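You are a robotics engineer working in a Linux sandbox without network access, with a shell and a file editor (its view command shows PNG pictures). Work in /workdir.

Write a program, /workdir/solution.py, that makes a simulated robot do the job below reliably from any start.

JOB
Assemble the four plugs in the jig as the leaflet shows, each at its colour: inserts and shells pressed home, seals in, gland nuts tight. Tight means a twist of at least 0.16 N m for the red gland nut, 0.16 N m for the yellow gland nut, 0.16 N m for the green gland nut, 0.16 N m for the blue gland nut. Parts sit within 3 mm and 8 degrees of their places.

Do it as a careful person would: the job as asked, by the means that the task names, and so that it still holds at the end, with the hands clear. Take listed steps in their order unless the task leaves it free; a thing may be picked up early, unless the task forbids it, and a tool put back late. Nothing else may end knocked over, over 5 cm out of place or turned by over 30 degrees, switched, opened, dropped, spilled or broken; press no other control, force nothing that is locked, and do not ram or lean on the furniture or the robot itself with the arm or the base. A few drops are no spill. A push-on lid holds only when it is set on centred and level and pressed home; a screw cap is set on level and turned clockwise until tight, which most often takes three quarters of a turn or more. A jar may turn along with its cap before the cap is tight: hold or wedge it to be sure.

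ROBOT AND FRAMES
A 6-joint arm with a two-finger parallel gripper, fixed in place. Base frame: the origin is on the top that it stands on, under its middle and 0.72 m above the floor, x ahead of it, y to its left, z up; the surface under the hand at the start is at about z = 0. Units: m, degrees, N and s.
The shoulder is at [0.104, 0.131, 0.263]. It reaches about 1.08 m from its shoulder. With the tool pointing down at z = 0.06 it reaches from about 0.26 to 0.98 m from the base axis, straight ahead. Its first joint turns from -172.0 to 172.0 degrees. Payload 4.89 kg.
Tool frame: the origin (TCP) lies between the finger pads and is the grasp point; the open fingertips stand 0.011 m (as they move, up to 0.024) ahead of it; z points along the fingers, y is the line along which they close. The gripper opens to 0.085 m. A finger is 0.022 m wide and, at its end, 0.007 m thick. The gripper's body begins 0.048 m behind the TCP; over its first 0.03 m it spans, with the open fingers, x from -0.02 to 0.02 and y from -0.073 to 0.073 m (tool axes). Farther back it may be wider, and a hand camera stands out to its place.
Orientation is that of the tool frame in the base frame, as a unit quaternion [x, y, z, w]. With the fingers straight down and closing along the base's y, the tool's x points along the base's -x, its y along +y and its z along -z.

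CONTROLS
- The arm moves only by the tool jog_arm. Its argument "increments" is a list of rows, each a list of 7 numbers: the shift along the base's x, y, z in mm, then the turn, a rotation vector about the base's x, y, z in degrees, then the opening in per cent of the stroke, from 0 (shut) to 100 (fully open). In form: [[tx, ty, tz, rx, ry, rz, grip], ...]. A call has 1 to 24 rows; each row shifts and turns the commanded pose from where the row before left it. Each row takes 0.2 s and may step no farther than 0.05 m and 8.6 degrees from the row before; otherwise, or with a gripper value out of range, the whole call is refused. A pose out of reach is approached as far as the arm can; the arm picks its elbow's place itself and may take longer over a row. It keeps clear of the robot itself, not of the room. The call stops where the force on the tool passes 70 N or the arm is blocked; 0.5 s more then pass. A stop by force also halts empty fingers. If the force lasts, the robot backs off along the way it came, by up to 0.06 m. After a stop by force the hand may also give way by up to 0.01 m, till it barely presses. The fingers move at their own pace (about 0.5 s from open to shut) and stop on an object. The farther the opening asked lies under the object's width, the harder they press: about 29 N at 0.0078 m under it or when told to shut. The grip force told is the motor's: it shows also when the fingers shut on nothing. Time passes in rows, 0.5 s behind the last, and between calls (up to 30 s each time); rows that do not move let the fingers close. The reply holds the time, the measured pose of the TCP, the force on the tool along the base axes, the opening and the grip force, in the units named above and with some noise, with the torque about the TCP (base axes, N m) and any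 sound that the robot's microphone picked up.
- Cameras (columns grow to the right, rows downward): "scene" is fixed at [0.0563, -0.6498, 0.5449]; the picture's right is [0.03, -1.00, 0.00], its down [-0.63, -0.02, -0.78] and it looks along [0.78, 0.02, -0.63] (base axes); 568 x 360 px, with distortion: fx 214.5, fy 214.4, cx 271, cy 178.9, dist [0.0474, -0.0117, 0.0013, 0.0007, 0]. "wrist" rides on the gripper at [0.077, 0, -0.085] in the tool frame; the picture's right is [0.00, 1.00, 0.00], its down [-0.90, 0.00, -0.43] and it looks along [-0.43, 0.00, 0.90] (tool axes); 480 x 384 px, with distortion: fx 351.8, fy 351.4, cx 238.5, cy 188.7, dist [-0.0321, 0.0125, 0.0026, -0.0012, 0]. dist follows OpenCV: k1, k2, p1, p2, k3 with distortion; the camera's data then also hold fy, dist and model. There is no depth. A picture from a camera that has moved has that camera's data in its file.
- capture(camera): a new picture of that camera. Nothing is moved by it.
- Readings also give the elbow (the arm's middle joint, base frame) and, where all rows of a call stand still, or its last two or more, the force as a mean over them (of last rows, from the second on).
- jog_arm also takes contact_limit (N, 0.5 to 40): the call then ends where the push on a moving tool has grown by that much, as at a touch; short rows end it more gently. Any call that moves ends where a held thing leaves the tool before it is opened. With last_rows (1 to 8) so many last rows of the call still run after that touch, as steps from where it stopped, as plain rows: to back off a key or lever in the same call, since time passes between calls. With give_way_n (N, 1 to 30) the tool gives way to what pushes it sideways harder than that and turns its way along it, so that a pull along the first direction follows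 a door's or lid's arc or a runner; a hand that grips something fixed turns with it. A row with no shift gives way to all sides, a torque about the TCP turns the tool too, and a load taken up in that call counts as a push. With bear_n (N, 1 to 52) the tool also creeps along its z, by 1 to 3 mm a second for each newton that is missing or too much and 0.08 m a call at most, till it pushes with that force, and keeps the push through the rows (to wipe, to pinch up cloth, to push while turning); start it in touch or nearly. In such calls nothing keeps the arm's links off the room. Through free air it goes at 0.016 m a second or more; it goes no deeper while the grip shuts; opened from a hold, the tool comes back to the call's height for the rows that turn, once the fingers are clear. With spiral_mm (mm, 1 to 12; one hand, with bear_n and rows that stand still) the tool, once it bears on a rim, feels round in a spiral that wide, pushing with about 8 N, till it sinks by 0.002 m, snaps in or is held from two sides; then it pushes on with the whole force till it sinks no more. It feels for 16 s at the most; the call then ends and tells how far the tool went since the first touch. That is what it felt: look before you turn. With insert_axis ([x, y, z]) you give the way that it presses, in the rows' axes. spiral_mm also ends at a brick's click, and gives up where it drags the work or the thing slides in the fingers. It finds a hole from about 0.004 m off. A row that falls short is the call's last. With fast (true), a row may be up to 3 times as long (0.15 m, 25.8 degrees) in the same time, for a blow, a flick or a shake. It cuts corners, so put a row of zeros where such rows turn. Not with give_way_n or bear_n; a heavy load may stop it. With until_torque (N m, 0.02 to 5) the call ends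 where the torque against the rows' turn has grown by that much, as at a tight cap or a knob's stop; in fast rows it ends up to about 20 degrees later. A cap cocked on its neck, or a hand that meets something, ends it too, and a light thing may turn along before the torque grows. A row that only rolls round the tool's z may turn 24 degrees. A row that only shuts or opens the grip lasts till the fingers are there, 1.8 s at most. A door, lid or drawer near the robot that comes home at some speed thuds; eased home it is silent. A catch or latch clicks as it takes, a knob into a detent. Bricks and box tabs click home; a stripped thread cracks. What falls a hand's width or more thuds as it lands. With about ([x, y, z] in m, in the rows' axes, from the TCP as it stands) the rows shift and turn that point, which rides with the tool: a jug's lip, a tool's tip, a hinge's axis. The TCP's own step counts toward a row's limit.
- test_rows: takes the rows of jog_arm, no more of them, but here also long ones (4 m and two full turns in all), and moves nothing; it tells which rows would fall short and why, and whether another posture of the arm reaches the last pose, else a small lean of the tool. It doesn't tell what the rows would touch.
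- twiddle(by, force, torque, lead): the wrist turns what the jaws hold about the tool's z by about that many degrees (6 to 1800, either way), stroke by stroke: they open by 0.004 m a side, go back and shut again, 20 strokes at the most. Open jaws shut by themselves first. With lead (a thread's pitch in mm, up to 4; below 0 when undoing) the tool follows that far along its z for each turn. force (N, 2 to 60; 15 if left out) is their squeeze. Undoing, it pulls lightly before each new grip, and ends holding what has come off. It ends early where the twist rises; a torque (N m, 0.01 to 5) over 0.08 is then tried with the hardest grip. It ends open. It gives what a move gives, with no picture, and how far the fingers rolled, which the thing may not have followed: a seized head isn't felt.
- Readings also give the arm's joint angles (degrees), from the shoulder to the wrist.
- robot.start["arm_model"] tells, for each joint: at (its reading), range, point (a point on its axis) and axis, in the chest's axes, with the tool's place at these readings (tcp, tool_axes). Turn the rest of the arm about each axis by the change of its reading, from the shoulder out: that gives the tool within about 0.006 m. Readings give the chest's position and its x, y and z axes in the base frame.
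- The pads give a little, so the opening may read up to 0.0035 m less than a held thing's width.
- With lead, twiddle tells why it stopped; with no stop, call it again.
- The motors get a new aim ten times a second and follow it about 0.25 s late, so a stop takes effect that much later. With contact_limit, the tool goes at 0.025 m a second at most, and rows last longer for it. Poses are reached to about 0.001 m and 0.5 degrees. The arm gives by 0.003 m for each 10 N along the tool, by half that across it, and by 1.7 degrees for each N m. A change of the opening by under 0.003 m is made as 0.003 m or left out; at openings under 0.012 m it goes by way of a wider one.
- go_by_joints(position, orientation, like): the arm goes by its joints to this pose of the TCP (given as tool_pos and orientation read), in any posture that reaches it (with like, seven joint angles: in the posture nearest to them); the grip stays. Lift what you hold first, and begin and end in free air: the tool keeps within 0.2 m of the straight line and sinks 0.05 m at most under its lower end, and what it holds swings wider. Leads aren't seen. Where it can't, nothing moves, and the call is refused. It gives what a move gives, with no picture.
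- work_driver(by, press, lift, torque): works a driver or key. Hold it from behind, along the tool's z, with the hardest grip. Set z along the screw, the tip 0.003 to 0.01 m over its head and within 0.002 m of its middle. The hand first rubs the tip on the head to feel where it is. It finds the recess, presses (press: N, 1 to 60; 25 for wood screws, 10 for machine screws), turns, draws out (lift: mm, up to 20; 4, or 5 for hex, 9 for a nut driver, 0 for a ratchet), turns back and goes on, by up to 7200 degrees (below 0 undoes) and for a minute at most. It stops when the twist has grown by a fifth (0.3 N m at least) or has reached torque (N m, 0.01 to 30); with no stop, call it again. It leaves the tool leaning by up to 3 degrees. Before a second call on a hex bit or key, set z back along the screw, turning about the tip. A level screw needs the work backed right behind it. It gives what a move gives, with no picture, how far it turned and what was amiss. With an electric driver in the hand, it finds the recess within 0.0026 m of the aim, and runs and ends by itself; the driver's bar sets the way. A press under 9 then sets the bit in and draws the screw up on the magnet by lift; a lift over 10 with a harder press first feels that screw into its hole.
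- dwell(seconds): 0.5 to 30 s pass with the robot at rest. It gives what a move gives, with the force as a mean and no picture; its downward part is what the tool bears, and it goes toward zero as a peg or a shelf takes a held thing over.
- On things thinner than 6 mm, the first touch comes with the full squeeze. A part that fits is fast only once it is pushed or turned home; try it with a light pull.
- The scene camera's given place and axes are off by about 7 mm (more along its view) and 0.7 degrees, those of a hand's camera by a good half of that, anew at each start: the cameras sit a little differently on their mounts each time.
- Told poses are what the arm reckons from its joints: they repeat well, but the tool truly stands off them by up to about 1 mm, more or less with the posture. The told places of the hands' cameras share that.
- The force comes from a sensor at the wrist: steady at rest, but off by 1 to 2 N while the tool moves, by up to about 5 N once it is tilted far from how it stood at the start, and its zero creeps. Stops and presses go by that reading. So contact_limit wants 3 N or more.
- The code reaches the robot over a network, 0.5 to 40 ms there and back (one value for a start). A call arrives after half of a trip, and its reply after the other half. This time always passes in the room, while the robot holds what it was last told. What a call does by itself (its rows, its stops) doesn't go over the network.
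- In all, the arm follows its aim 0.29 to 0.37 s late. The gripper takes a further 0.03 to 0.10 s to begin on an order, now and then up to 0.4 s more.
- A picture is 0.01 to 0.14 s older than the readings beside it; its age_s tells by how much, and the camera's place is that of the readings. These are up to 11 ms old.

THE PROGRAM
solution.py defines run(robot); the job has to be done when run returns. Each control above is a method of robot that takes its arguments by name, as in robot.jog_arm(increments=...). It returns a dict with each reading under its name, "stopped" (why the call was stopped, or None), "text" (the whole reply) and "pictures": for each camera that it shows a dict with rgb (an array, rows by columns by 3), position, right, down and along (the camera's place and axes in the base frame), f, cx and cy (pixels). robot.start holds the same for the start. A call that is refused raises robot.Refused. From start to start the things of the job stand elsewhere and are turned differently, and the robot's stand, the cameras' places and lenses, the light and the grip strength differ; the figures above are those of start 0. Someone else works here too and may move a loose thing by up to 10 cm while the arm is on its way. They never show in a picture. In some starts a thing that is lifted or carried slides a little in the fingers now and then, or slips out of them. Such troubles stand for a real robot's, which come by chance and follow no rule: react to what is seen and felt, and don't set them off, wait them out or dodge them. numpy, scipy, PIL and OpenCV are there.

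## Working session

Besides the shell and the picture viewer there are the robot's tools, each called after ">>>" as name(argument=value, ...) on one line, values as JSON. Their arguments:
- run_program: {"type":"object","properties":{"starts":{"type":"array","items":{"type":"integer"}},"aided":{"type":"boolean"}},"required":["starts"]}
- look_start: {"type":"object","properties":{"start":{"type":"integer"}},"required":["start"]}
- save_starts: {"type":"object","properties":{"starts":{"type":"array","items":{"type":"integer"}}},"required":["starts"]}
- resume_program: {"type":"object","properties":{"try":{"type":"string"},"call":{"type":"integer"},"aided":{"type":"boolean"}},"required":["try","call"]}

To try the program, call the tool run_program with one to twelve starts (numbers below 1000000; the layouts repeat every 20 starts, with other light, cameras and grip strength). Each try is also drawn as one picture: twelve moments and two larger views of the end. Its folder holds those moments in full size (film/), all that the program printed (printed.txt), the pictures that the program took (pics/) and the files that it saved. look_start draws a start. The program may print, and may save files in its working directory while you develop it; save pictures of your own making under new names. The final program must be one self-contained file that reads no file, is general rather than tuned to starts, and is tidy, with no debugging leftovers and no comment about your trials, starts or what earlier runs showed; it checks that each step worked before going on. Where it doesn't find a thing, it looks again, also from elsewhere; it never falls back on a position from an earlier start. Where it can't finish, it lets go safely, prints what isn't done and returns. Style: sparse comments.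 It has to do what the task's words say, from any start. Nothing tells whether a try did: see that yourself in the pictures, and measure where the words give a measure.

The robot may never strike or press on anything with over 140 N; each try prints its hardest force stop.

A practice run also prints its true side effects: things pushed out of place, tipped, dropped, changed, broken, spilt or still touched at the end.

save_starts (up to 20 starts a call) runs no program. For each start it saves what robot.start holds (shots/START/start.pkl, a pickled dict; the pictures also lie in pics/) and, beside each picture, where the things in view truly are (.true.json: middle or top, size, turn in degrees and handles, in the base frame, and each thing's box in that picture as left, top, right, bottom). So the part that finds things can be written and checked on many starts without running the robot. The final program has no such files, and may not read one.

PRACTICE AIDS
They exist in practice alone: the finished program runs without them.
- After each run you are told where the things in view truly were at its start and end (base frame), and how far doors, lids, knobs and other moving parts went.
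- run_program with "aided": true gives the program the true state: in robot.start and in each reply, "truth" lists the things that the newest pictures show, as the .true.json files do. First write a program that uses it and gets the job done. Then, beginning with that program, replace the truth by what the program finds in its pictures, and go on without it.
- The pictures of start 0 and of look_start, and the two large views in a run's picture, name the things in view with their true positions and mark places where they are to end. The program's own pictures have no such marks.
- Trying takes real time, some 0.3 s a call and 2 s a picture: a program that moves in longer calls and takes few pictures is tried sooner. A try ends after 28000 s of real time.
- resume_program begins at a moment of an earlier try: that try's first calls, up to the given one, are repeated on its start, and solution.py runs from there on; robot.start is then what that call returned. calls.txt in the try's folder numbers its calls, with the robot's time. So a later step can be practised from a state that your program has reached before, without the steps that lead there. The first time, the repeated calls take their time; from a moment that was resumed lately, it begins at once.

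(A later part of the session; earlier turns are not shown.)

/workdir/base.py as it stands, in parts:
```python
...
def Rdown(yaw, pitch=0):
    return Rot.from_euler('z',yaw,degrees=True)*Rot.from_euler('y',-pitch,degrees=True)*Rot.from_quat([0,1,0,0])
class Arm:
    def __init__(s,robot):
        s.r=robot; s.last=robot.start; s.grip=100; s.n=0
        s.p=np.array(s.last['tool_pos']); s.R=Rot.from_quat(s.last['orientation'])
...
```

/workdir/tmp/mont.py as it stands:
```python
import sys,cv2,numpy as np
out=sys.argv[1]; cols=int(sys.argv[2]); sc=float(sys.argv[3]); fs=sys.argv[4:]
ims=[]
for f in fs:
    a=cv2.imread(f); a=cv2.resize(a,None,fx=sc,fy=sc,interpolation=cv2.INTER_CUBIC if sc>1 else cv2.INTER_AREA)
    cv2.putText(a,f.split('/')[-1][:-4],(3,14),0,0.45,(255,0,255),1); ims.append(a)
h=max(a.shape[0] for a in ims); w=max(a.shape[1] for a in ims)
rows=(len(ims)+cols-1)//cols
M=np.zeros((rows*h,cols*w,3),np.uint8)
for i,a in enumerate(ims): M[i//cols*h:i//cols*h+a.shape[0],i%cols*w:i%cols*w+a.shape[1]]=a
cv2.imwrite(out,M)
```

>>> run_program(starts=[2], aided=true)

```text
start 2: the program ran to its end; ended at 72 s after 56 calls; force stops 0; side effects: none; picture: runs/006_start2/film.png
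truly, at the start (base frame, m): cord seal middle [0.372, -0.556, 0.009], turned 122.0 degrees; cord seal middle [0.457, -0.844, 0.009], turned -110.0 degrees; red pin insert middle [0.281, -0.192, 0.027], turned -94.0 degrees; red plug shell middle [0.1, -0.726, 0.022], turned 53.0 degrees; red gland nut middle [0.383, -0.236, 0.011], turned -99.0 degrees; yellow pin insert middle [0.215, -0.187, 0.027], turned -94.0 degrees; yellow plug shell middle [0.281, -0.895, 0.022], turned -96.0 degrees; yellow gland nut middle [0.348, -0.352, 0.011], turned 37.0 degrees; green pin insert middle [0.276, -0.258, 0.027], turned -94.0 degrees; green plug shell middle [0.106, -0.653, 0.022], turned 88.0 degrees; green gland nut middle [0.46, -0.296, 0.011], turned -179.0 degrees; blue pin insert middle [0.243, -0.334, 0.018], turned 175.0 degrees; blue plug shell middle [0.273, -0.718, 0.022], turned -50.0 degrees; blue gland nut middle [0.435, -0.208, 0.011], turned -174.0 degrees; slotted block middle [0.246, -0.222, 0.012], turned -94.0 degrees; black lead middle [0.279, -0.024, 0.003]
truly, at the end (base frame, m): cord seal middle [0.324, -0.6, 0.009], turned 11.0 degrees; cord seal middle [0.457, -0.844, 0.009], turned -110.0 degrees; red pin insert middle [0.281, -0.192, 0.027], turned -94.0 degrees; red plug shell middle [0.1, -0.726, 0.022], turned 53.0 degrees; red gland nut middle [0.383, -0.236, 0.011], turned -99.0 degrees; yellow plug shell middle [0.281, -0.895, 0.022], turned -96.0 degrees; yellow gland nut middle [0.348, -0.352, 0.011], turned 37.0 degrees; green pin insert middle [0.276, -0.258, 0.027], turned -94.0 degrees; green plug shell middle [0.106, -0.653, 0.022], turned 88.0 degrees; green gland nut middle [0.46, -0.296, 0.011], turned -179.0 degrees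; blue pin insert middle [0.243, -0.334, 0.018], turned 175.0 degrees; blue plug shell middle [0.273, -0.718, 0.022], turned -50.0 degrees; blue gland nut middle [0.435, -0.208, 0.011], turned -174.0 degrees; plug leaflet middle [0.511, -0.55, 0.133], turned -87.0 degrees; slotted block middle [0.246, -0.222, 0.012], turned -94.0 degrees
 0, 'foot_top_z': [0.0, 0.024]}], 'pictures': {}}
{'stopped': None, 'text': 'every row is in reach', 'every row is in reach': '', 'truth': [{'name': 'cord seal', 'centre': [0.372, -0.556, 0.009], 'size': [0.013, 0.013, 0.018], 'yaw': 122.0, 'tilt': 0, 'foot_top_z': [0.0, 0.018]}, {'name': 'cord seal', 'centre': [0.457, -0.844, 0.009], 'size': [0.013, 0.013, 0.018], 'yaw': -110.0, 'tilt': 0, 'foot_top_z': [0.0, 0.018]}, {'name': 'red pin insert', 'centre': [0.281, -0.192, 0.027], 'size': [0.037, 0.037, 0.044], 'yaw': -94.0, 'tilt': 0, 'foot_top_z': [0.005, 0.049]}, {'name': 'red plug shell', 'centre': [0.1, -0.726, 0.022], 'size': [0.038, 0.038, 0.044], 'yaw': 53.0, 'tilt': 0, 'foot_top_z': [0.0, 0.044]}, {'name': 'red gland nut', 'centre': [0.383, -0.236, 0.011], 'size': [0.028, 0.028, 0.022], 'yaw': -99.0, 'tilt': 0, 'foot_top_z': [0.0, 0.022]}, {'name': 'yellow pin insert', 'centre': [0.215, -0.187, 0.027], 'size': [0.037, 0.037, 0.044], 'yaw': -94.0, 'tilt': 0, 'foot_top_z': [0.005, 0.049]}, {'name': 'yellow plug shell', 'centre': [0.281, -0.895, 0.022], 'size': [0.038, 0.038, 0.044], 'yaw': -96.0, 'tilt': 0, 'foot_top_z': [0.0, 0.044]}, {'name': 'yellow gland nut', 'centre': [0.348, -0.352, 0.011], 'size': [0.028, 0.028, 0.022], 'yaw': 37.0, 'tilt': 0, 'foot_top_z': [0.0, 0.022]}, {'name': 'green pin insert', 'centre': [0.276, -0.258, 0.027], 'size': [0.037, 0.037, 0.044], 'yaw': -94.0, 'tilt': 0, 'foot_top_z': [0.005, 0.049]}, {'name':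 'green plug shell', 'centre': [0.106, -0.653, 0.022], 'size': [0.038, 0.038, 0.044], 'yaw': 88.0, 'tilt': 0, 'foot_top_z': [0.0, 0.044]}, {'name': 'green gland nut', 'centre': [0.46, -0.296, 0.011], 'size': [0.028, 0.028, 0.022], 'yaw': -179.0, 'tilt': 0, 'foot_top_z': [0.0, 0.022]}, {'name': 'blue pin insert', 'centre': [0.243, -0.334, 0.018], 'size': [0.037, 0.037, 0.044], 'yaw': 175.0, 'tilt': 106, 'foot_top_z': [-0.012, 0.049]}, {'name': 'blue plug shell', 'centre': [0.273, -0.718, 0.022], 'size': [0.038, 0.038, 0.044], 'yaw': -50.0, 'tilt': 0, 'foot_top_z': [0.0, 0.044]}, {'name': 'blue gland nut', 'centre': [0.435, -0.208, 0.011], 'size': [0.028, 0.028, 0.022], 'yaw': -174.0, 'tilt': 0, 'foot_top_z': [0.0, 0.022]}, {'name': 'plug leaflet', 'centre': [0.511, -0.55, 0.133], 'size': [0.42, 0.193, 0.265], 'yaw': -87.0, 'tilt': 0, 'foot_top_z': [0.0, 0.265]}, {'name': 'slotted block', 'centre': [0.246, -0.222, 0.012], 'size': [0.124, 0.124, 0.024], 'yaw': -94.0, 'tilt': 0, 'foot_top_z': [0.0, 0.024]}], 'pictures': {}}
```

```bash
cd /workdir; cut -c1-520 runs/006_start2/printed.txt | grep -v -E "^(chest|elbow|joint|time|tool_pos|orient|wrist_t|opening|grasp_f|force:)" | sed 's/  */ /g'
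```

```text
a t 2.1 [ 299.5 -470.2 200.3] [0.23 0. 0. ] F [0.1, 0.4, 0.0] T [-0.06, 0.01, 0.01] op 0.0851 0.1 
b t 3.6 [ 300.5 -470. 49.1] [-0.23 0. 0. ] F [0.0, -0.2, 0.5] T [0.03, 0.01, 0.01] op 0.0851 0.2 
zero t 4.5 [ 300.5 -470. 49.1] [-0.34 -0.11 0. ] F [-0.3, 0.1, 0.6] T [0.0, -0.04, 0.01] op 0.0851 0.0 
zero t 5.4 [ 300.5 -470. 49.1] [-0.34 -0.11 0. ] F [-0.1, -0.2, 0.6] T [0.04, -0.01, 0.01] op 0.0851 0.1 
zero t 6.3 [ 300.5 -470. 49.1] [-0.34 -0.11 0. ] F [0.0, 0.0, 0.7] T [0.0, 0.01, 0.0] op 0.0851 0.0 
x+.3 t 7.2 [ 300.5 -470. 49.1] [-0.34 -0.11 0. ] F [0.1, 0.0, 0.5] T [0.0, 0.02, 0.0] op 0.0851 0.1 
x+.3 t 8.1 [ 300.5 -470. 49.1] [-0.34 -0.11 0. ] F [0.0, -0.2, 0.5] T [0.04, 0.01, 0.01] op 0.0851 0.0 
x+.3 t 9.0 [ 301. -469.1 49.1] [-0.34 -0.11 0. ] F [0.0, -0.2, 0.4] T [0.03, 0.01, 0.01] op 0.0851 0.0 
x+.3 t 9.9 [ 302. -469.7 49.1] [-0.34 -0.11 0. ] F [-0.4, -0.2, 0.6] T [0.03, -0.05, 0.02] op 0.0851 0.0 
x+.3 t 10.8 [ 302. -469.7 49.2] [-0.34 -0.11 0. ] F [-0.4, -0.1, 0.4] T [0.01, -0.04, 0.02] op 0.0851 0.1 
x-.3 y+.3 t 11.7 [ 302. -469.7 49.2] [-0.34 -0.11 0. ] F [-0.3, -0.1, 0.5] T [0.01, -0.02, 0.02] op 0.0851 0.0 
x-.3 y+.3 t 12.6 [ 301. -469.2 49.1] [-0.34 -0.11 0. ] F [-0.1, 0.0, 0.4] T [0.0, -0.01, 0.01] op 0.0851 0.0 
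x-.3 y+.3 t 13.6 [ 301. -469.2 49.1] [-0.34 -0.11 0. ] F [-0.1, 0.1, 0.2] T [-0.02, 0.0, 0.01] op 0.0851 0.0 
x-.3 y+.3 t 14.4 [ 301. -469.2 49.1] [-0.34 -0.11 0. ] F [0.0, 0.2, 0.5] T [-0.02, 0.01, 0.01] op 0.0851 0.1 
x-.3 y+.3 t 15.3 [ 300.3 -468.7 49. ] [-0.34 -0.11 0. ] F [0.1, -0.2, -0.1] T [0.03, 0.02, 0.01] op 0.0851 0.2 
r t 16.2 [ 300.4 -468.7 49. ] [-0.34 -0.11 0. ] F [0.1, -0.2, 0.3] T [0.03, 0.02, 0.01] op 0.0851 0.1 
r t 17.1 [ 300.7 -468.1 48.9] [0.23 0. 0.34] F [0.3, -0.2, 0.2] T [0.02, 0.05, 0.01] op 0.0851 0.0 
r t 18.1 [ 300.6 -468.2 49. ] [0.11 0. 0.34] F [0.0, -0.2, 0.2] T [0.03, 0.02, 0.01] op 0.0851 0.0 
c t 19.0 [ 299.6 -469.9 50. ] [0.11 0. 0.34] F [-0.1, 0.2, -0.4] T [-0.02, 0.0, 0.01] op 0.0851 0.0 
c t 19.9 [ 300.5 -470.4 49.9] [ 0.23 0. -0.23] F [-0.1, 0.4, 0.2] T [-0.05, 0.01, 0.0] op 0.0851 0.0 
c t 20.8 [ 299.8 -469.9 50.8] [ 0.11 0. -0.23] F [0.2, 0.2, 0.0] T [-0.03, 0.03, 0.01] op 0.0851 0.1 
pre t 22.8 [ 299.7 -470.1 34.7] [0.11 0. 0.34] F [0.1, 0.0, 0.6] T [0.0, 0.02, 0.02] op 0.0851 0.1 
touch t 27.1 [ 299.8 -470.3 10.8] [0.11 0. 0.34] F [0.3, 0.4, 1.5] T [-0.01, 0.06, 0.01] op 0.0851 0.2 stopped in row 19: the force on the tool changed by as much as was asked; the commanded pose now lies on the row's line, as far along as the tool got 
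rest t 28.2 [ 300.1 -469.9 10.9] [0.11 0. 0.34] F [0.7, 0.0, 0.9] T [0.01, 0.07, 0.02] op 0.0851 0.2 
pre t 30.9 [ 300.1 -469.9 35. ] [-0.23 0.23 -0.11] F [0.2, 0.2, -0.4] T [-0.02, 0.03, -0.01] op 0.0641 0.1 
touch t 34.1 [ 300. -469.6 17.9] [-0.23 0.23 -0.11] F [0.0, -0.5, 1.3] T [0.1, 0.0, -0.01] op 0.0644 0.1 stopped in row 14: the force on the tool changed by as much as was asked; the commanded pose now lies on the row's line, as far along as the tool got 
rest t 35.2 [ 300. -469.6 18. ] [-0.23 0.23 -0.11] F [-0.1, -0.3, 1.2] T [0.1, -0.02, 0.0] op 0.0644 0.2 
pre t 37.3 [ 299.5 -470.1 34.6] [-0.34 -0.23 -0.11] F [0.3, -0.1, -0.8] T [0.03, 0.06, 0.0] op 0.0423 0.1 
touch t 39.9 [ 300.2 -470.4 22.2] [-0.23 -0.23 -0.11] F [0.4, 0.2, 1.1] T [-0.02, 0.05, 0.02] op 0.0423 0.0 stopped in row 11: the force on the tool changed by as much as was asked; the commanded pose now lies on the row's line, as far along as the tool got 
rest t 41.0 [ 300.2 -470.4 22.3] [-0.34 -0.23 -0.11] F [0.0, 0.6, 0.7] T [-0.05, 0.01, 0.02] op 0.0423 0.0 
pre t 43.7 [ 299.5 -469.9 34.6] [ 0.46 -0.11 0.46] F [0.1, -0.3, -0.2] T [0.04, 0.02, 0.0] op 0.0305 0.1 
touch t 46.2 [ 299.8 -470.4 23.5] [0.46 0. 0.46] F [0.5, 0.1, 1.0] T [0.02, 0.09, 0.01] op 0.0305 0.1 stopped in row 10: the force on the tool changed by as much as was asked; the commanded pose now lies on the row's line, as far along as the tool got 
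rest t 47.4 [ 299.8 -470.4 23.5] [0.46 0. 0.46] F [0.3, -0.2, 0.7] T [0.05, 0.06, 0.01] op 0.0305 0.1 
pre t 49.4 [ 300.3 -469.4 34.7] [ 0. 0.23 -0.11] F [0.1, -0.4, -1.1] T [0.06, 0.03, 0.0] op 0.0123 0.2 
touch t 51.8 [ 300.2 -469.7 24.3] [ 0. 0.23 -0.11] F [-0.2, -0.1, 0.6] T [0.04, -0.03, 0.01] op 0.0123 0.1 stopped in row 10: the force on the tool changed by as much as was asked; the commanded pose now lies on the row's line, as far along as the tool got 
rest t 52.9 [ 300.2 -469.7 24.3] [ 0. 0.23 -0.11] F [0.0, -0.3, 0.6] T [0.07, 0.0, 0.01] op 0.0123 0.0 
pre t 55.6 [ 299.7 -469.5 35.1] [-0.34 -0.23 -0.11] F [0.1, -0.3, -0.5] T [0.04, 0.01, 0.0] op 0.0 30.0 
touch t 58.1 [ 299.9 -469.9 23.9] [-0.34 -0.23 -0.11] F [0.1, -0.4, 1.2] T [0.07, 0.02, 0.01] op 0.0 29.9 stopped in row 10: the force on the tool changed by as much as was asked; the commanded pose now lies on the row's line, as far along as the tool got 
rest t 59.2 [ 299.9 -469.8 24. ] [-0.34 -0.23 -0.11] F [0.5, -0.4, 0.9] T [0.05, 0.06, 0.01] op 0.0 30.4 
mean force: [0.29, -0.29, 0.83]
pre t 62.5 [ 210.6 -520.6 60. ] [-0.34 -0.23 -0.11] F [0.8, 0.1, 0.2] T [0.0, 0.12, 0.01] op 0.0 29.9 
touch t 65.8 [ 210.6 -520.8 49.7] [-0.34 -0.23 -0.11] F [0.3, -0.3, 1.1] T [0.04, 0.06, 0.02] op 0.0 30.3 stopped in row 14: the force on the tool changed by as much as was asked; the commanded pose now lies on the row's line, as far along as the tool got 
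stopped in row 14: the force on the tool changed by as much as was asked; the commanded pose now lies on the row's line, as far along as the tool got
push t 67.1 [ 210.6 -520.8 49.6] [-0.34 -0.23 -0.11] F [0.4, 0.2, 3.5] T [0.1, 0.09, 0.01] op 0.0 30.4 
push t 68.4 [ 210.6 -520.8 49.6] [-0.34 -0.11 -0.11] F [0.4, 1.3, 5.8] T [0.09, 0.12, 0.0] op 0.0 30.8 
push t 69.7 [ 210.6 -520.8 49.6] [-0.34 -0.11 -0.11] F [0.2, 2.2, 8.5] T [0.1, 0.12, 0.01] op 0.0 30.5 
push t 71.0 [ 210.7 -520.8 49.6] [-0.23 -0.11 -0.11] F [0.4, 3.1, 11.3] T [0.1, 0.17, 0.01] op 0.0 30.7 
{'stopped': None, 'text': "would fall short: row 2, 3 (row 2: the arm would meet the robot's body; short by 0.109 m and 0.0 degrees; no clear posture reaches the last pose from here; it does with the tool turned by [0.0, -30.0, 0.0] degrees about the base axes)", 'would fall short': "row 2, 3 (row 2: the arm would meet the robot's body; short by 0.109 m and 0.0 degrees; no clear posture reaches the last pose from here; it does with the tool turned by [0.0, -30.0, 0.0] degrees about the base axes)", 'truth': [{'name
{'stopped': None, 'text': 'every row is in reach', 'every row is in reach': '', 'truth': [{'name': 'cord seal', 'centre': [0.372, -0.556, 0.009], 'size': [0.013, 0.013, 0.018], 'yaw': 122.0, 'tilt': 0, 'foot_top_z': [0.0, 0.018]}, {'name': 'cord seal', 'centre': [0.457, -0.844, 0.009], 'size': [0.013, 0.013, 0.018], 'yaw': -110.0, 'tilt': 0, 'foot_top_z': [0.0, 0.018]}, {'name': 'red pin insert', 'centre': [0.281, -0.192, 0.027], 'size': [0.037, 0.037, 0.044], 'yaw': -94.0, 'tilt': 0, 'foot_top_z': [0.005, 0.049]},
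```

```bash
cd /workdir
cat > exp.py <<'E'
from base import *
np.set_printoptions(precision=1,suppress=True,linewidth=160)
LOG=open('log.txt','w')
def say(*a): print(*a,file=LOG,flush=True)
def tip(w): return (24.3-57.15+np.sqrt(57.15**2-((w-11)/2)**2))/1000
class A2(Arm):
    def __init__(s,robot,grip=100):
        super().__init__(robot); s.cp=s.p.copy(); s.cR=s.R; s.grip=grip; s.log=[]
    def jog(s,rows,**k):
        p0=s.cp.copy()
        r=super().jog(rows,**k)
        for x in rows: s.cp=s.cp+np.array(x[:3])/1000; s.cR=Rot.from_rotvec(x[3:6],degrees=True)*s.cR
        if r['stopped'] or 'bear_n' in k: s.cp=s.p.copy(); s.cR=s.R
        return r
    def move(s,p,R=None,grip=None,step=0.04,**k):
        if grip is not None: s.grip=grip
        R=s.cR if R is None else R
        d=np.array(p)-s.cp; w=(R*s.cR.inv()).as_rotvec(degrees=True)
        n=int(max(1,np.ceil(np.linalg.norm(d)/step),np.ceil(np.linalg.norm(w)/8)))
        rows=[list(d*1000/n)+list(w/n)+[s.grip]]*n
        for i in range(0,n,24):
            r=s.jog(rows[i:i+24],**k)
            if r['stopped']: break
        return r
    def rel(s,dz,**k): return s.move(s.cp+[0,0,dz/1000],**k)
    def hold(s,n=2,grip=None,**k):
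        if grip is not None: s.grip=grip
        return s.jog([[0,0,0,0,0,0,s.grip]]*n,**k)
    def show(s,tag):
        r=s.last; std=('time','tool_pos','orientation','force','wrist_torque','opening','grasp_force','joint angles','elbow','joints allow','chest','mean force')
        ex=[l for l in r['text'].split('\n') if not l.startswith(std)]
        say(tag,s.p*1000,np.round((s.R*Rdown(0).inv()).as_rotvec(degrees=True),1),'F',r['force'],'T',r['wrist_torque'],'op',round(r['opening']*1000,1),r['grasp_force'],'|',' / '.join(ex)[:260])
    def pic(s,tag,names=()):
        r={**s.last,**s.r.capture(camera='wrist')}; r['tag']=tag; s.log.append(r); pickle.dump(s.log,open('log.pkl','wb'))
        cv2.imwrite(f'p{len(s.log):02d}_{tag}.png',r['pictures']['wrist']['rgb'][:,:,::-1])
        for t in r.get('truth',[]):
            if any(n in t['name'] for n in names) and 'box' in t: say('   truth',t['name'],t['centre'],t['yaw'],t['tilt'],t['foot_top_z'])
        return r
E
cat > solution.py <<'E'
import sys; sys.path.insert(0,'/workdir')
from exp import *
def run(robot):
    a=A2(robot)
    S=np.array([0.2098,-0.5196+0.111]); JZ=0.0256
    def pick(xy,yaw,ztip,w):
        a.move([a.cp[0],a.cp[1],0.15]); a.move([*xy,0.15],Rdown(yaw),grip=(w+16)/.85); a.move([*xy,ztip+tip(w)],step=.02); a.show('at'); a.pic('pre')
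        a.hold(3,grip=(w-9)/.85); a.show('shut'); a.pic('held'); a.move([*xy,0.15],step=.02); a.pic('up'); a.show('up')
    pick([0.281,-0.192],-4,0.024+0.005,32)
    z=JZ+0.005+tip(32)
    a.move([*S,0.15],Rdown(0)); a.move([*S,z+0.022],step=.02); a.show('above'); a.pic('above',['red pin'])
    for i in range(14):
        a.jog([[0,0,-2,0,0,0,a.grip]]+[[0,0,0,0,0,0,a.grip]]*2); a.show('down')
        if a.last['force'][2]>30: break
    a.pic('in',['red pin'])
    a.hold(3,grip=55); a.rel(40); a.pic('free',['red pin'])
E
```

```text
(no output)
```

>>> run_program(starts=[2], aided=true)

```text
start 2: the program ran to its end; ended at 34 s after 29 calls; force stops 0; side effects: none; picture: runs/007_start2/film.png
truly, at the start (base frame, m): cord seal middle [0.372, -0.556, 0.009], turned 122.0 degrees; cord seal middle [0.457, -0.844, 0.009], turned -110.0 degrees; red pin insert middle [0.281, -0.192, 0.027], turned -94.0 degrees; red plug shell middle [0.1, -0.726, 0.022], turned 53.0 degrees; red gland nut middle [0.383, -0.236, 0.011], turned -99.0 degrees; yellow pin insert middle [0.215, -0.187, 0.027], turned -94.0 degrees; yellow plug shell middle [0.281, -0.895, 0.022], turned -96.0 degrees; yellow gland nut middle [0.348, -0.352, 0.011], turned 37.0 degrees; green pin insert middle [0.276, -0.258, 0.027], turned -94.0 degrees; green plug shell middle [0.106, -0.653, 0.022], turned 88.0 degrees; green gland nut middle [0.46, -0.296, 0.011], turned -179.0 degrees; blue pin insert middle [0.243, -0.334, 0.018], turned 175.0 degrees; blue plug shell middle [0.273, -0.718, 0.022], turned -50.0 degrees; blue gland nut middle [0.435, -0.208, 0.011], turned -174.0 degrees; slotted block middle [0.246, -0.222, 0.012], turned -94.0 degrees; black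 lead middle [0.279, -0.024, 0.003]
truly, at the end (base frame, m): cord seal middle [0.457, -0.844, 0.009], turned -110.0 degrees; red pin insert middle [0.21, -0.409, 0.029], turned -91.0 degrees; red plug shell middle [0.1, -0.726, 0.022], turned 53.0 degrees; red gland nut middle [0.383, -0.236, 0.011], turned -99.0 degrees; yellow plug shell middle [0.281, -0.895, 0.022], turned -96.0 degrees; yellow gland nut middle [0.348, -0.352, 0.011], turned 37.0 degrees; green pin insert middle [0.276, -0.258, 0.027], turned -94.0 degrees; green plug shell middle [0.106, -0.653, 0.022], turned 88.0 degrees; green gland nut middle [0.46, -0.296, 0.011], turned -179.0 degrees; blue pin insert middle [0.243, -0.334, 0.018], turned 175.0 degrees; blue plug shell middle [0.273, -0.718, 0.022], turned -50.0 degrees; blue gland nut middle [0.435, -0.208, 0.011], turned -174.0 degrees; slotted block middle [0.246, -0.222, 0.012], turned -94.0 degrees; plug leaflet middle [0.511, -0.55, 0.133], turned -87.0 degrees; black lead middle [0.279, -0.024, 0.003]; grey lead middle [0.375, -0.024, 0.003]
```

```bash
cd /workdir; d=$(ls -d runs/* | tail -1); sed 's/  */ /g' $d/log.txt; python3 tmp/mont.py tmp/a.png 3 1 $d/p0*.png
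```

```text
at [ 280.8 -191.6 52.5] [ 0.1 0. -3.8] F [-0.2, 0.2, 0.3] T [-0.03, -0.03, 0.01] op 47.9 0.0 | 
shut [ 280.9 -191.6 52.4] [ 0.1 0. -3.8] F [0.2, 0.0, 0.6] T [0.02, 0.03, 0.01] op 30.8 39.9 | 
up [ 280.9 -191.9 150. ] [ 0.1 0. -3.8] F [0.0, 0.5, -0.8] T [-0.05, 0.0, -0.01] op 30.8 39.8 | 
above [ 209.9 -408.3 75.7] [ 0. 0.1 -0.2] F [-0.4, -0.2, 0.2] T [0.03, -0.05, 0.0] op 30.8 39.6 | 
down [ 210. -408.5 73.7] [ 0. 0.1 -0.2] F [0.2, -0.1, 0.1] T [0.01, 0.02, 0.0] op 30.8 39.6 | 
down [ 209.8 -408.3 71.5] [ 0. 0.1 -0.2] F [-0.3, 0.1, 0.0] T [-0.01, -0.04, 0.0] op 30.8 39.4 | 
down [ 210.2 -408.7 69.6] [ 0. 0.1 -0.2] F [-0.3, -0.5, 0.2] T [0.04, -0.08, 0.01] op 30.8 40.0 | 
down [ 210.1 -408.6 67.3] [ 0. 0.1 -0.2] F [-0.1, 0.1, 0.3] T [-0.03, -0.04, 0.01] op 30.8 39.8 | 
down [ 210.1 -408.6 65.8] [ 0. 0.1 -0.2] F [-0.5, 0.1, 0.1] T [-0.05, -0.06, 0.01] op 30.8 40.1 | 
down [ 210.1 -408.6 63.6] [ 0. 0.1 -0.2] F [-0.6, 0.1, 0.1] T [-0.03, -0.06, 0.02] op 30.8 40.1 | 
down [ 210.1 -408.5 61.6] [ 0. 0.1 -0.2] F [-0.4, 0.2, 0.0] T [-0.03, -0.05, 0.01] op 30.8 39.9 | 
down [ 210. -408.6 59.4] [ 0. 0.1 -0.2] F [-0.2, -0.3, 0.0] T [0.03, -0.02, 0.03] op 30.8 40.4 | 
down [ 210.1 -408.7 58.3] [ 0. 0.1 -0.2] F [0.0, -0.2, 0.2] T [0.02, 0.0, 0.01] op 30.8 39.9 | 
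down [ 210.1 -408.7 56.2] [ 0. 0.1 -0.2] F [-0.1, -0.2, 0.5] T [0.01, 0.0, 0.02] op 30.8 40.3 | 
down [ 210.1 -408.9 55.7] [-0.1 0.1 -0.2] F [0.3, 1.8, 10.8] T [0.21, 0.05, 0.02] op 30.8 39.9 | 
down [ 210.1 -408.8 55.6] [ 0. 0.1 -0.2] F [-0.3, 4.7, 18.3] T [0.18, 0.07, 0.03] op 30.8 40.0 | 
down [ 210.1 -408.8 54.9] [ 0. 0.1 -0.2] F [-0.1, 3.2, 16.2] T [0.12, 0.03, 0.0] op 30.8 40.2 | heard: snap
down [ 210.1 -408.8 54.9] [ 0. 0.1 -0.2] F [0.0, 4.8, 22.0] T [0.15, 0.07, 0.0] op 30.8 40.0 | 
```

View /workdir/tmp/a.png

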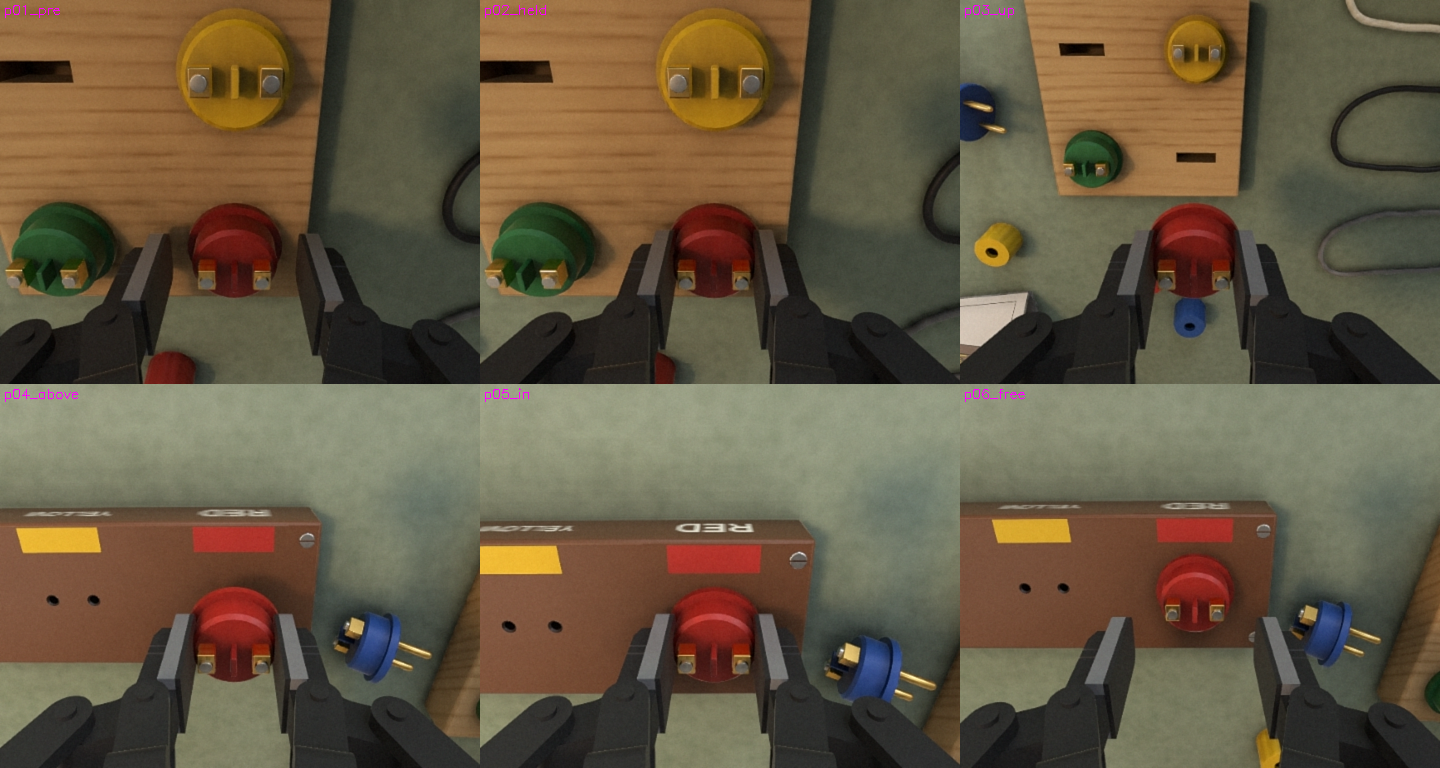

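```bash
cd /workdir; cat > solution.py <<'E'
import sys; sys.path.insert(0,'/workdir')
from exp import *
def run(robot):
    a=A2(robot,55)
    a.p=np.array([0.2101,-0.4088,0.095]) if 'tool_pos' not in robot.start else a.p
    S=np.array([0.2098,-0.5196+0.111]); JZ=0.026
    def pick(xy,yaw,ztip,w):
        a.move([a.cp[0],a.cp[1],0.15]); a.move([*xy,0.15],Rdown(yaw),grip=(w+16)/.85); a.move([*xy,ztip+tip(w)],step=.02); a.show('at')
        a.hold(3,grip=max(0,(w-9)/.85)); a.show('shut'); a.pic('held'); a.move([*xy,0.15],step=.02); a.show('up')
    def down(n,st,lim):
        for i in range(n):
            a.jog([[0,0,-st,0,0,0,a.grip]]+[[0,0,0,0,0,0,a.grip]]*2); a.show('down')
            if a.last['force'][2]>lim: break
    pick([0.1,-0.726],0,0.008,38)
    z=JZ+0.004+0.008+tip(38)
    a.move([*S,0.15],Rdown(0)); a.move([*S,z+0.024],step=.02); a.show('above'); a.pic('above',['red plug'])
    down(4,4,30); down(14,2,35)
    a.hold(3,grip=62); a.rel(40); a.pic('free',['red plug'])
    pick([0.324,-0.6],0,0.011,13)
    z=JZ+0.004+0.044+0.011+tip(13)
    a.move([*S,0.15],Rdown(0)); a.move([*S,z+0.004],step=.02); a.show('above'); a.pic('above',['seal'])
    down(12,2,12)
    a.hold(3,grip=30); a.rel(30); a.pic('free',['seal'])
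E
python3 - <<'E'
import re
s=open('/workdir/base.py').read()
s=s.replace("s.r=robot; s.last=robot.start;","s.r=robot; s.last=robot.start if 'tool_pos' in robot.start else robot.dwell(seconds=0.5);")
open('/workdir/base.py','w').write(s)
E
sed -i '/a.p=np.array(\[0.2101/d' solution.py
```

```text
(no output)
```

>>> resume_program(try="007_start2", call=28, aided=true)

```text
start 2: the program ran to its end; ended at 99 s after 50 calls; force stops 0; side effects: none; picture: runs/008_start2/film.png
truly, at the start (base frame, m): cord seal middle [0.372, -0.556, 0.009], turned 122.0 degrees; cord seal middle [0.457, -0.844, 0.009], turned -110.0 degrees; red pin insert middle [0.281, -0.192, 0.027], turned -94.0 degrees; red plug shell middle [0.1, -0.726, 0.022], turned 53.0 degrees; red gland nut middle [0.383, -0.236, 0.011], turned -99.0 degrees; yellow pin insert middle [0.215, -0.187, 0.027], turned -94.0 degrees; yellow plug shell middle [0.281, -0.895, 0.022], turned -96.0 degrees; yellow gland nut middle [0.348, -0.352, 0.011], turned 37.0 degrees; green pin insert middle [0.276, -0.258, 0.027], turned -94.0 degrees; green plug shell middle [0.106, -0.653, 0.022], turned 88.0 degrees; green gland nut middle [0.46, -0.296, 0.011], turned -179.0 degrees; blue pin insert middle [0.243, -0.334, 0.018], turned 175.0 degrees; blue plug shell middle [0.273, -0.718, 0.022], turned -50.0 degrees; blue gland nut middle [0.435, -0.208, 0.011], turned -174.0 degrees; slotted block middle [0.246, -0.222, 0.012], turned -94.0 degrees; black lead middle [0.279, -0.024, 0.003]
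truly, at the end (base frame, m): cord seal middle [0.21, -0.409, 0.076], turned 12.0 degrees; cord seal middle [0.457, -0.844, 0.009], turned -110.0 degrees; red pin insert middle [0.21, -0.409, 0.029], turned -91.0 degrees; red plug shell middle [0.21, -0.409, 0.053], turned 53.0 degrees; red gland nut middle [0.383, -0.236, 0.011], turned -99.0 degrees; yellow plug shell middle [0.281, -0.895, 0.022], turned -96.0 degrees; yellow gland nut middle [0.348, -0.352, 0.011], turned 37.0 degrees; green pin insert middle [0.276, -0.258, 0.027], turned -94.0 degrees; green plug shell middle [0.106, -0.653, 0.022], turned 88.0 degrees; green gland nut middle [0.46, -0.296, 0.011], turned -179.0 degrees; blue pin insert middle [0.243, -0.334, 0.018], turned 175.0 degrees; blue plug shell middle [0.273, -0.718, 0.022], turned -50.0 degrees; blue gland nut middle [0.435, -0.208, 0.011], turned -174.0 degrees; slotted block middle [0.246, -0.222, 0.012], turned -94.0 degrees; plug leaflet middle [0.511, -0.55, 0.133], turned -87.0 degrees; black lead middle [0.279, -0.024, 0.003]
```

```bash
cd /workdir; d=$(ls -d runs/* | tail -1); sed 's/  */ /g' $d/log.txt; python3 tmp/mont.py tmp/a.png 3 1 $d/p0*.png; tail -1 $d/calls.txt
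```

```text
at [ 99.9 -725.6 31.1] [0.1 0. 0.3] F [0.1, 0.2, 0.4] T [-0.02, 0.03, 0.02] op 54.3 0.0 | 
shut [ 99.9 -725.6 31.2] [ 0. -0.1 0.3] F [-0.1, 0.3, 0.3] T [-0.02, 0.0, 0.02] op 37.5 39.9 | 
up [ 100.1 -725.7 149.8] [0. 0. 0.3] F [0.2, 0.0, -0.8] T [0.02, 0.04, -0.01] op 37.5 39.9 | 
above [ 210. -407.4 85. ] [0. 0. 0.3] F [-0.1, -0.4, 0.3] T [0.07, 0.0, 0.02] op 37.5 40.5 | 
down [ 210. -407.7 80.9] [0. 0. 0.3] F [0.1, -0.4, 0.0] T [0.05, 0.03, 0.01] op 37.5 40.0 | 
down [ 210. -407.8 76.7] [0. 0. 0.3] F [0.1, -0.2, 0.2] T [0.03, 0.02, 0.02] op 37.5 39.6 | 
down [ 209.8 -407.8 72.6] [0. 0. 0.3] F [0.5, -0.1, -0.1] T [0.02, 0.08, 0.02] op 37.5 39.9 | 
down [ 209.7 -408.2 69.2] [-0.1 0. 0.3] F [-0.9, -1.8, 0.2] T [0.01, -0.01, 0.01] op 37.5 39.6 | 
down [ 209.9 -408.2 67.9] [-0.2 0.1 0.2] F [-1.6, -3.2, 1.5] T [-0.1, 0.04, 0.02] op 37.5 40.3 | 
down [ 209.8 -408.3 65. ] [0. 0. 0.3] F [0.3, -0.7, 0.6] T [0.0, 0.1, 0.01] op 37.5 40.2 | 
down [ 210. -408.5 63.4] [-0.2 0. 0.3] F [-0.6, -2.6, 1.7] T [-0.04, 0.12, 0.01] op 37.5 40.5 | 
down [ 209.9 -408.5 62.8] [-0.1 0. 0.3] F [-1.2, -1.9, 3.1] T [-0.05, 0.03, 0.01] op 37.5 40.0 | 
down [ 209.7 -408.6 62.6] [-0.1 -0.2 0.3] F [1.2, 0.5, 11.4] T [0.04, -0.05, 0.0] op 37.5 40.5 | 
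down [ 210. -408.7 62.6] [-0.2 0. 0.3] F [-1.1, 0.5, 14.0] T [0.03, 0.03, 0.0] op 37.5 39.6 | 
down [ 209.8 -408.9 61.8] [-0.1 0. 0.3] F [-2.2, 1.8, 20.1] T [0.1, 0.01, 0.02] op 37.5 40.7 | heard: snap
down [ 209.6 -408.7 61.1] [-0.2 -0.1 0.6] F [-0.1, 1.6, 24.2] T [0.11, -0.05, 0.15] op 37.5 39.7 | 
down [ 209.9 -408.8 59.3] [-0.1 0. 0.7] F [-1.9, 2.9, 24.7] T [0.1, 0.03, 0.22] op 37.5 40.1 | 
down [ 209.8 -408.8 58.2] [-0.2 -0.1 0.7] F [0.2, 1.3, 25.5] T [0.1, -0.01, 0.23] op 37.5 39.9 | 
down [ 209.9 -408.8 55.9] [-0.2 -0.1 0.7] F [0.4, 1.6, 26.7] T [0.1, 0.02, 0.22] op 37.5 39.9 | 
down [ 209.8 -408.8 54.3] [-0.2 -0.1 0.7] F [1.0, 2.0, 26.9] T [0.16, 0.11, 0.22] op 37.5 40.0 | 
down [ 209.8 -408.7 52.7] [-0.2 -0.1 0.7] F [1.1, 2.8, 27.7] T [0.12, 0.11, 0.22] op 37.5 39.7 | 
down [ 209.8 -408.9 51.9] [-0.2 -0.1 0.7] F [0.6, 4.1, 32.3] T [0.13, 0.06, 0.21] op 37.5 40.1 | 
at [ 323.7 -599.1 35.7] [-0.1 -0.1 0.2] F [0.3, 0.0, 0.8] T [0.01, 0.06, 0.01] op 29.1 0.1 | 
shut [ 323.7 -599.1 35.7] [-0.1 -0.1 0.2] F [0.3, -0.2, 0.7] T [0.03, 0.05, 0.01] op 12.3 26.8 | 
up [ 323.5 -598.6 149.9] [-0.1 -0.1 0.2] F [0.6, 0.1, -0.2] T [0.0, 0.1, 0.0] op 12.3 26.6 | 
above [ 209.8 -408.1 113.3] [-0.1 -0.1 0.3] F [0.1, -0.3, 0.6] T [0.06, 0.03, 0.01] op 12.3 26.5 | 
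down [ 209.7 -408. 111.4] [-0.1 -0.1 0.2] F [0.1, -0.5, 0.5] T [0.08, 0.02, 0.01] op 12.3 26.0 | 
down [ 209.7 -408. 109.3] [-0.1 -0.1 0.2] F [0.1, 0.0, 0.5] T [0.01, 0.01, 0.0] op 12.3 26.5 | 
down [ 209.7 -408. 108. ] [-0.2 -0.1 0.2] F [-0.5, -0.4, 2.4] T [-0.02, 0.02, 0.01] op 12.3 26.7 | 
down [ 209.6 -408.2 107.6] [-0.3 0. 0.2] F [-1.6, -1.8, 5.3] T [-0.03, 0.09, 0.01] op 12.3 26.7 | 
down [ 209.4 -408.5 104.7] [-0.3 0. 0.2] F [-1.4, -3.1, 3.2] T [-0.08, 0.11, 0.0] op 12.3 26.5 | 
down [ 209.6 -408.4 102.5] [-0.3 0. 0.2] F [-1.5, -2.8, 3.4] T [-0.08, 0.09, 0.02] op 12.3 26.9 | 
down [ 209.6 -408.5 101.5] [-0.3 0. 0.2] F [-1.7, -1.4, 6.9] T [-0.12, 0.07, 0.0] op 12.3 26.4 | 
down [ 209.6 -408.6 101.5] [-0.3 0. 0.2] F [-1.5, -0.2, 12.2] T [-0.07, 0.1, 0.0] op 12.3 26.9 | 
78 98.9 s capture
```

View /workdir/tmp/a.png

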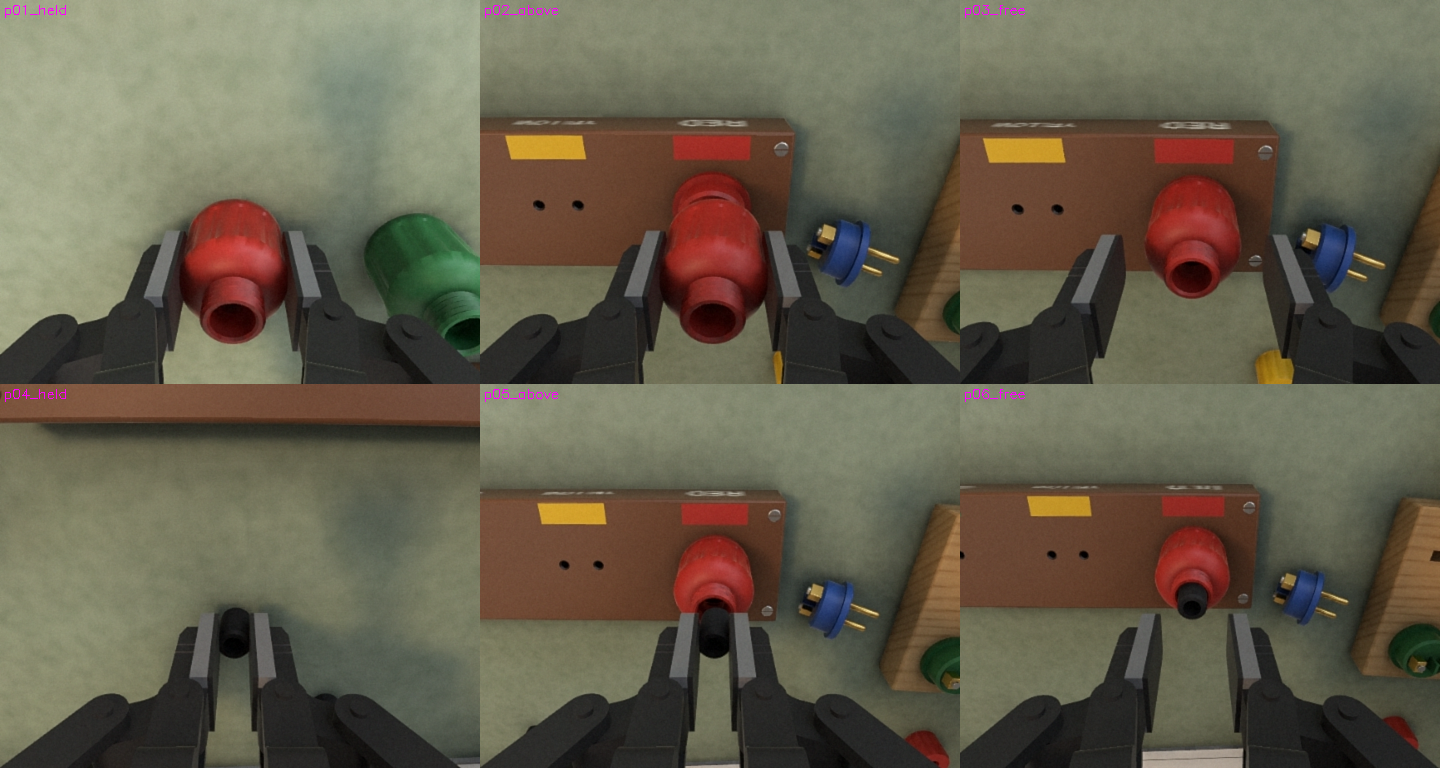

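```bash
cd /workdir
cat > solution.py <<'E'
import sys; sys.path.insert(0,'/workdir')
from exp import *
def run(robot):
    a=A2(robot,30)
    S=np.array([0.2098,-0.4087]); JZ=0.026
    def pick(xy,yaw,ztip,w):
        a.move([a.cp[0],a.cp[1],0.15]); a.move([*xy,0.15],Rdown(yaw),grip=(w+16)/.85); a.move([*xy,ztip+tip(w)],step=.02); a.show('at')
        a.hold(3,grip=max(0,(w-9)/.85)); a.show('shut'); a.pic('held'); a.move([*xy,0.15],step=.02); a.show('up')
    def down(n,st,lim):
        for i in range(n):
            a.jog([[0,0,-st,0,0,0,a.grip]]+[[0,0,0,0,0,0,a.grip]]*2); a.show('down')
            if a.last['force'][2]>lim: break
    a.hold(3,grip=0); a.move([*S,0.085+0.024+0.002],Rdown(0)); down(10,2,32)
    a.rel(30); a.pic('pushed')
    pick([0.383,-0.236],0,0.006,28)
    a.move([*S,0.15],Rdown(0)); a.move([*S,0.086+0.006+tip(28)],step=.02); a.show('above'); a.pic('above')
    down(2,4,5); down(12,1,5)
    a.pic('on')
    for i in range(4):
        a.jog([[0,0,0,0,0,-20,a.grip]]*2,bear_n=5,until_torque=0.15); a.show('turn')
    for i in range(3):
        a.last=robot.twiddle(by=180,force=15,torque=0.07,lead=1.5); a.p=np.array(a.last['tool_pos']); a.R=Rot.from_quat(a.last['orientation']); a.show('tw'); say(a.last['time'])
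        r=a.pic('tw'); say([ (t['centre'],t['yaw'],t['tilt']) for t in r['truth'] if t['name']=='red gland nut'])
E
```

```text
(no output)
```

>>> resume_program(try="008_start2", call=77, aided=true)

```text
start 2: the program ran to its end; ended at 207 s after 42 calls; force stops 0; side effects: none; picture: runs/009_start2/film.png
truly, at the start (base frame, m): cord seal middle [0.372, -0.556, 0.009], turned 122.0 degrees; cord seal middle [0.457, -0.844, 0.009], turned -110.0 degrees; red pin insert middle [0.281, -0.192, 0.027], turned -94.0 degrees; red plug shell middle [0.1, -0.726, 0.022], turned 53.0 degrees; red gland nut middle [0.383, -0.236, 0.011], turned -99.0 degrees; yellow pin insert middle [0.215, -0.187, 0.027], turned -94.0 degrees; yellow plug shell middle [0.281, -0.895, 0.022], turned -96.0 degrees; yellow gland nut middle [0.348, -0.352, 0.011], turned 37.0 degrees; green pin insert middle [0.276, -0.258, 0.027], turned -94.0 degrees; green plug shell middle [0.106, -0.653, 0.022], turned 88.0 degrees; green gland nut middle [0.46, -0.296, 0.011], turned -179.0 degrees; blue pin insert middle [0.243, -0.334, 0.018], turned 175.0 degrees; blue plug shell middle [0.273, -0.718, 0.022], turned -50.0 degrees; blue gland nut middle [0.435, -0.208, 0.011], turned -174.0 degrees; slotted block middle [0.246, -0.222, 0.012], turned -94.0 degrees; black lead middle [0.279, -0.024, 0.003]
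truly, at the end (base frame, m): cord seal middle [0.21, -0.409, 0.075], turned 11.0 degrees; cord seal middle [0.457, -0.844, 0.009], turned -110.0 degrees; red pin insert middle [0.21, -0.409, 0.029], turned -91.0 degrees; red plug shell middle [0.21, -0.409, 0.052], turned 52.0 degrees; red gland nut middle [0.21, -0.409, 0.079], turned -85.0 degrees; yellow plug shell middle [0.281, -0.895, 0.022], turned -96.0 degrees; yellow gland nut middle [0.348, -0.352, 0.011], turned 37.0 degrees; green pin insert middle [0.276, -0.258, 0.027], turned -94.0 degrees; green plug shell middle [0.106, -0.653, 0.022], turned 88.0 degrees; green gland nut middle [0.46, -0.296, 0.011], turned -179.0 degrees; blue pin insert middle [0.243, -0.334, 0.018], turned 175.0 degrees; blue plug shell middle [0.273, -0.718, 0.022], turned -50.0 degrees; blue gland nut middle [0.435, -0.208, 0.011], turned -174.0 degrees; slotted block middle [0.246, -0.222, 0.012], turned -94.0 degrees; plug leaflet middle [0.511, -0.55, 0.133], turned -87.0 degrees; black lead middle [0.279, -0.024, 0.003]
```

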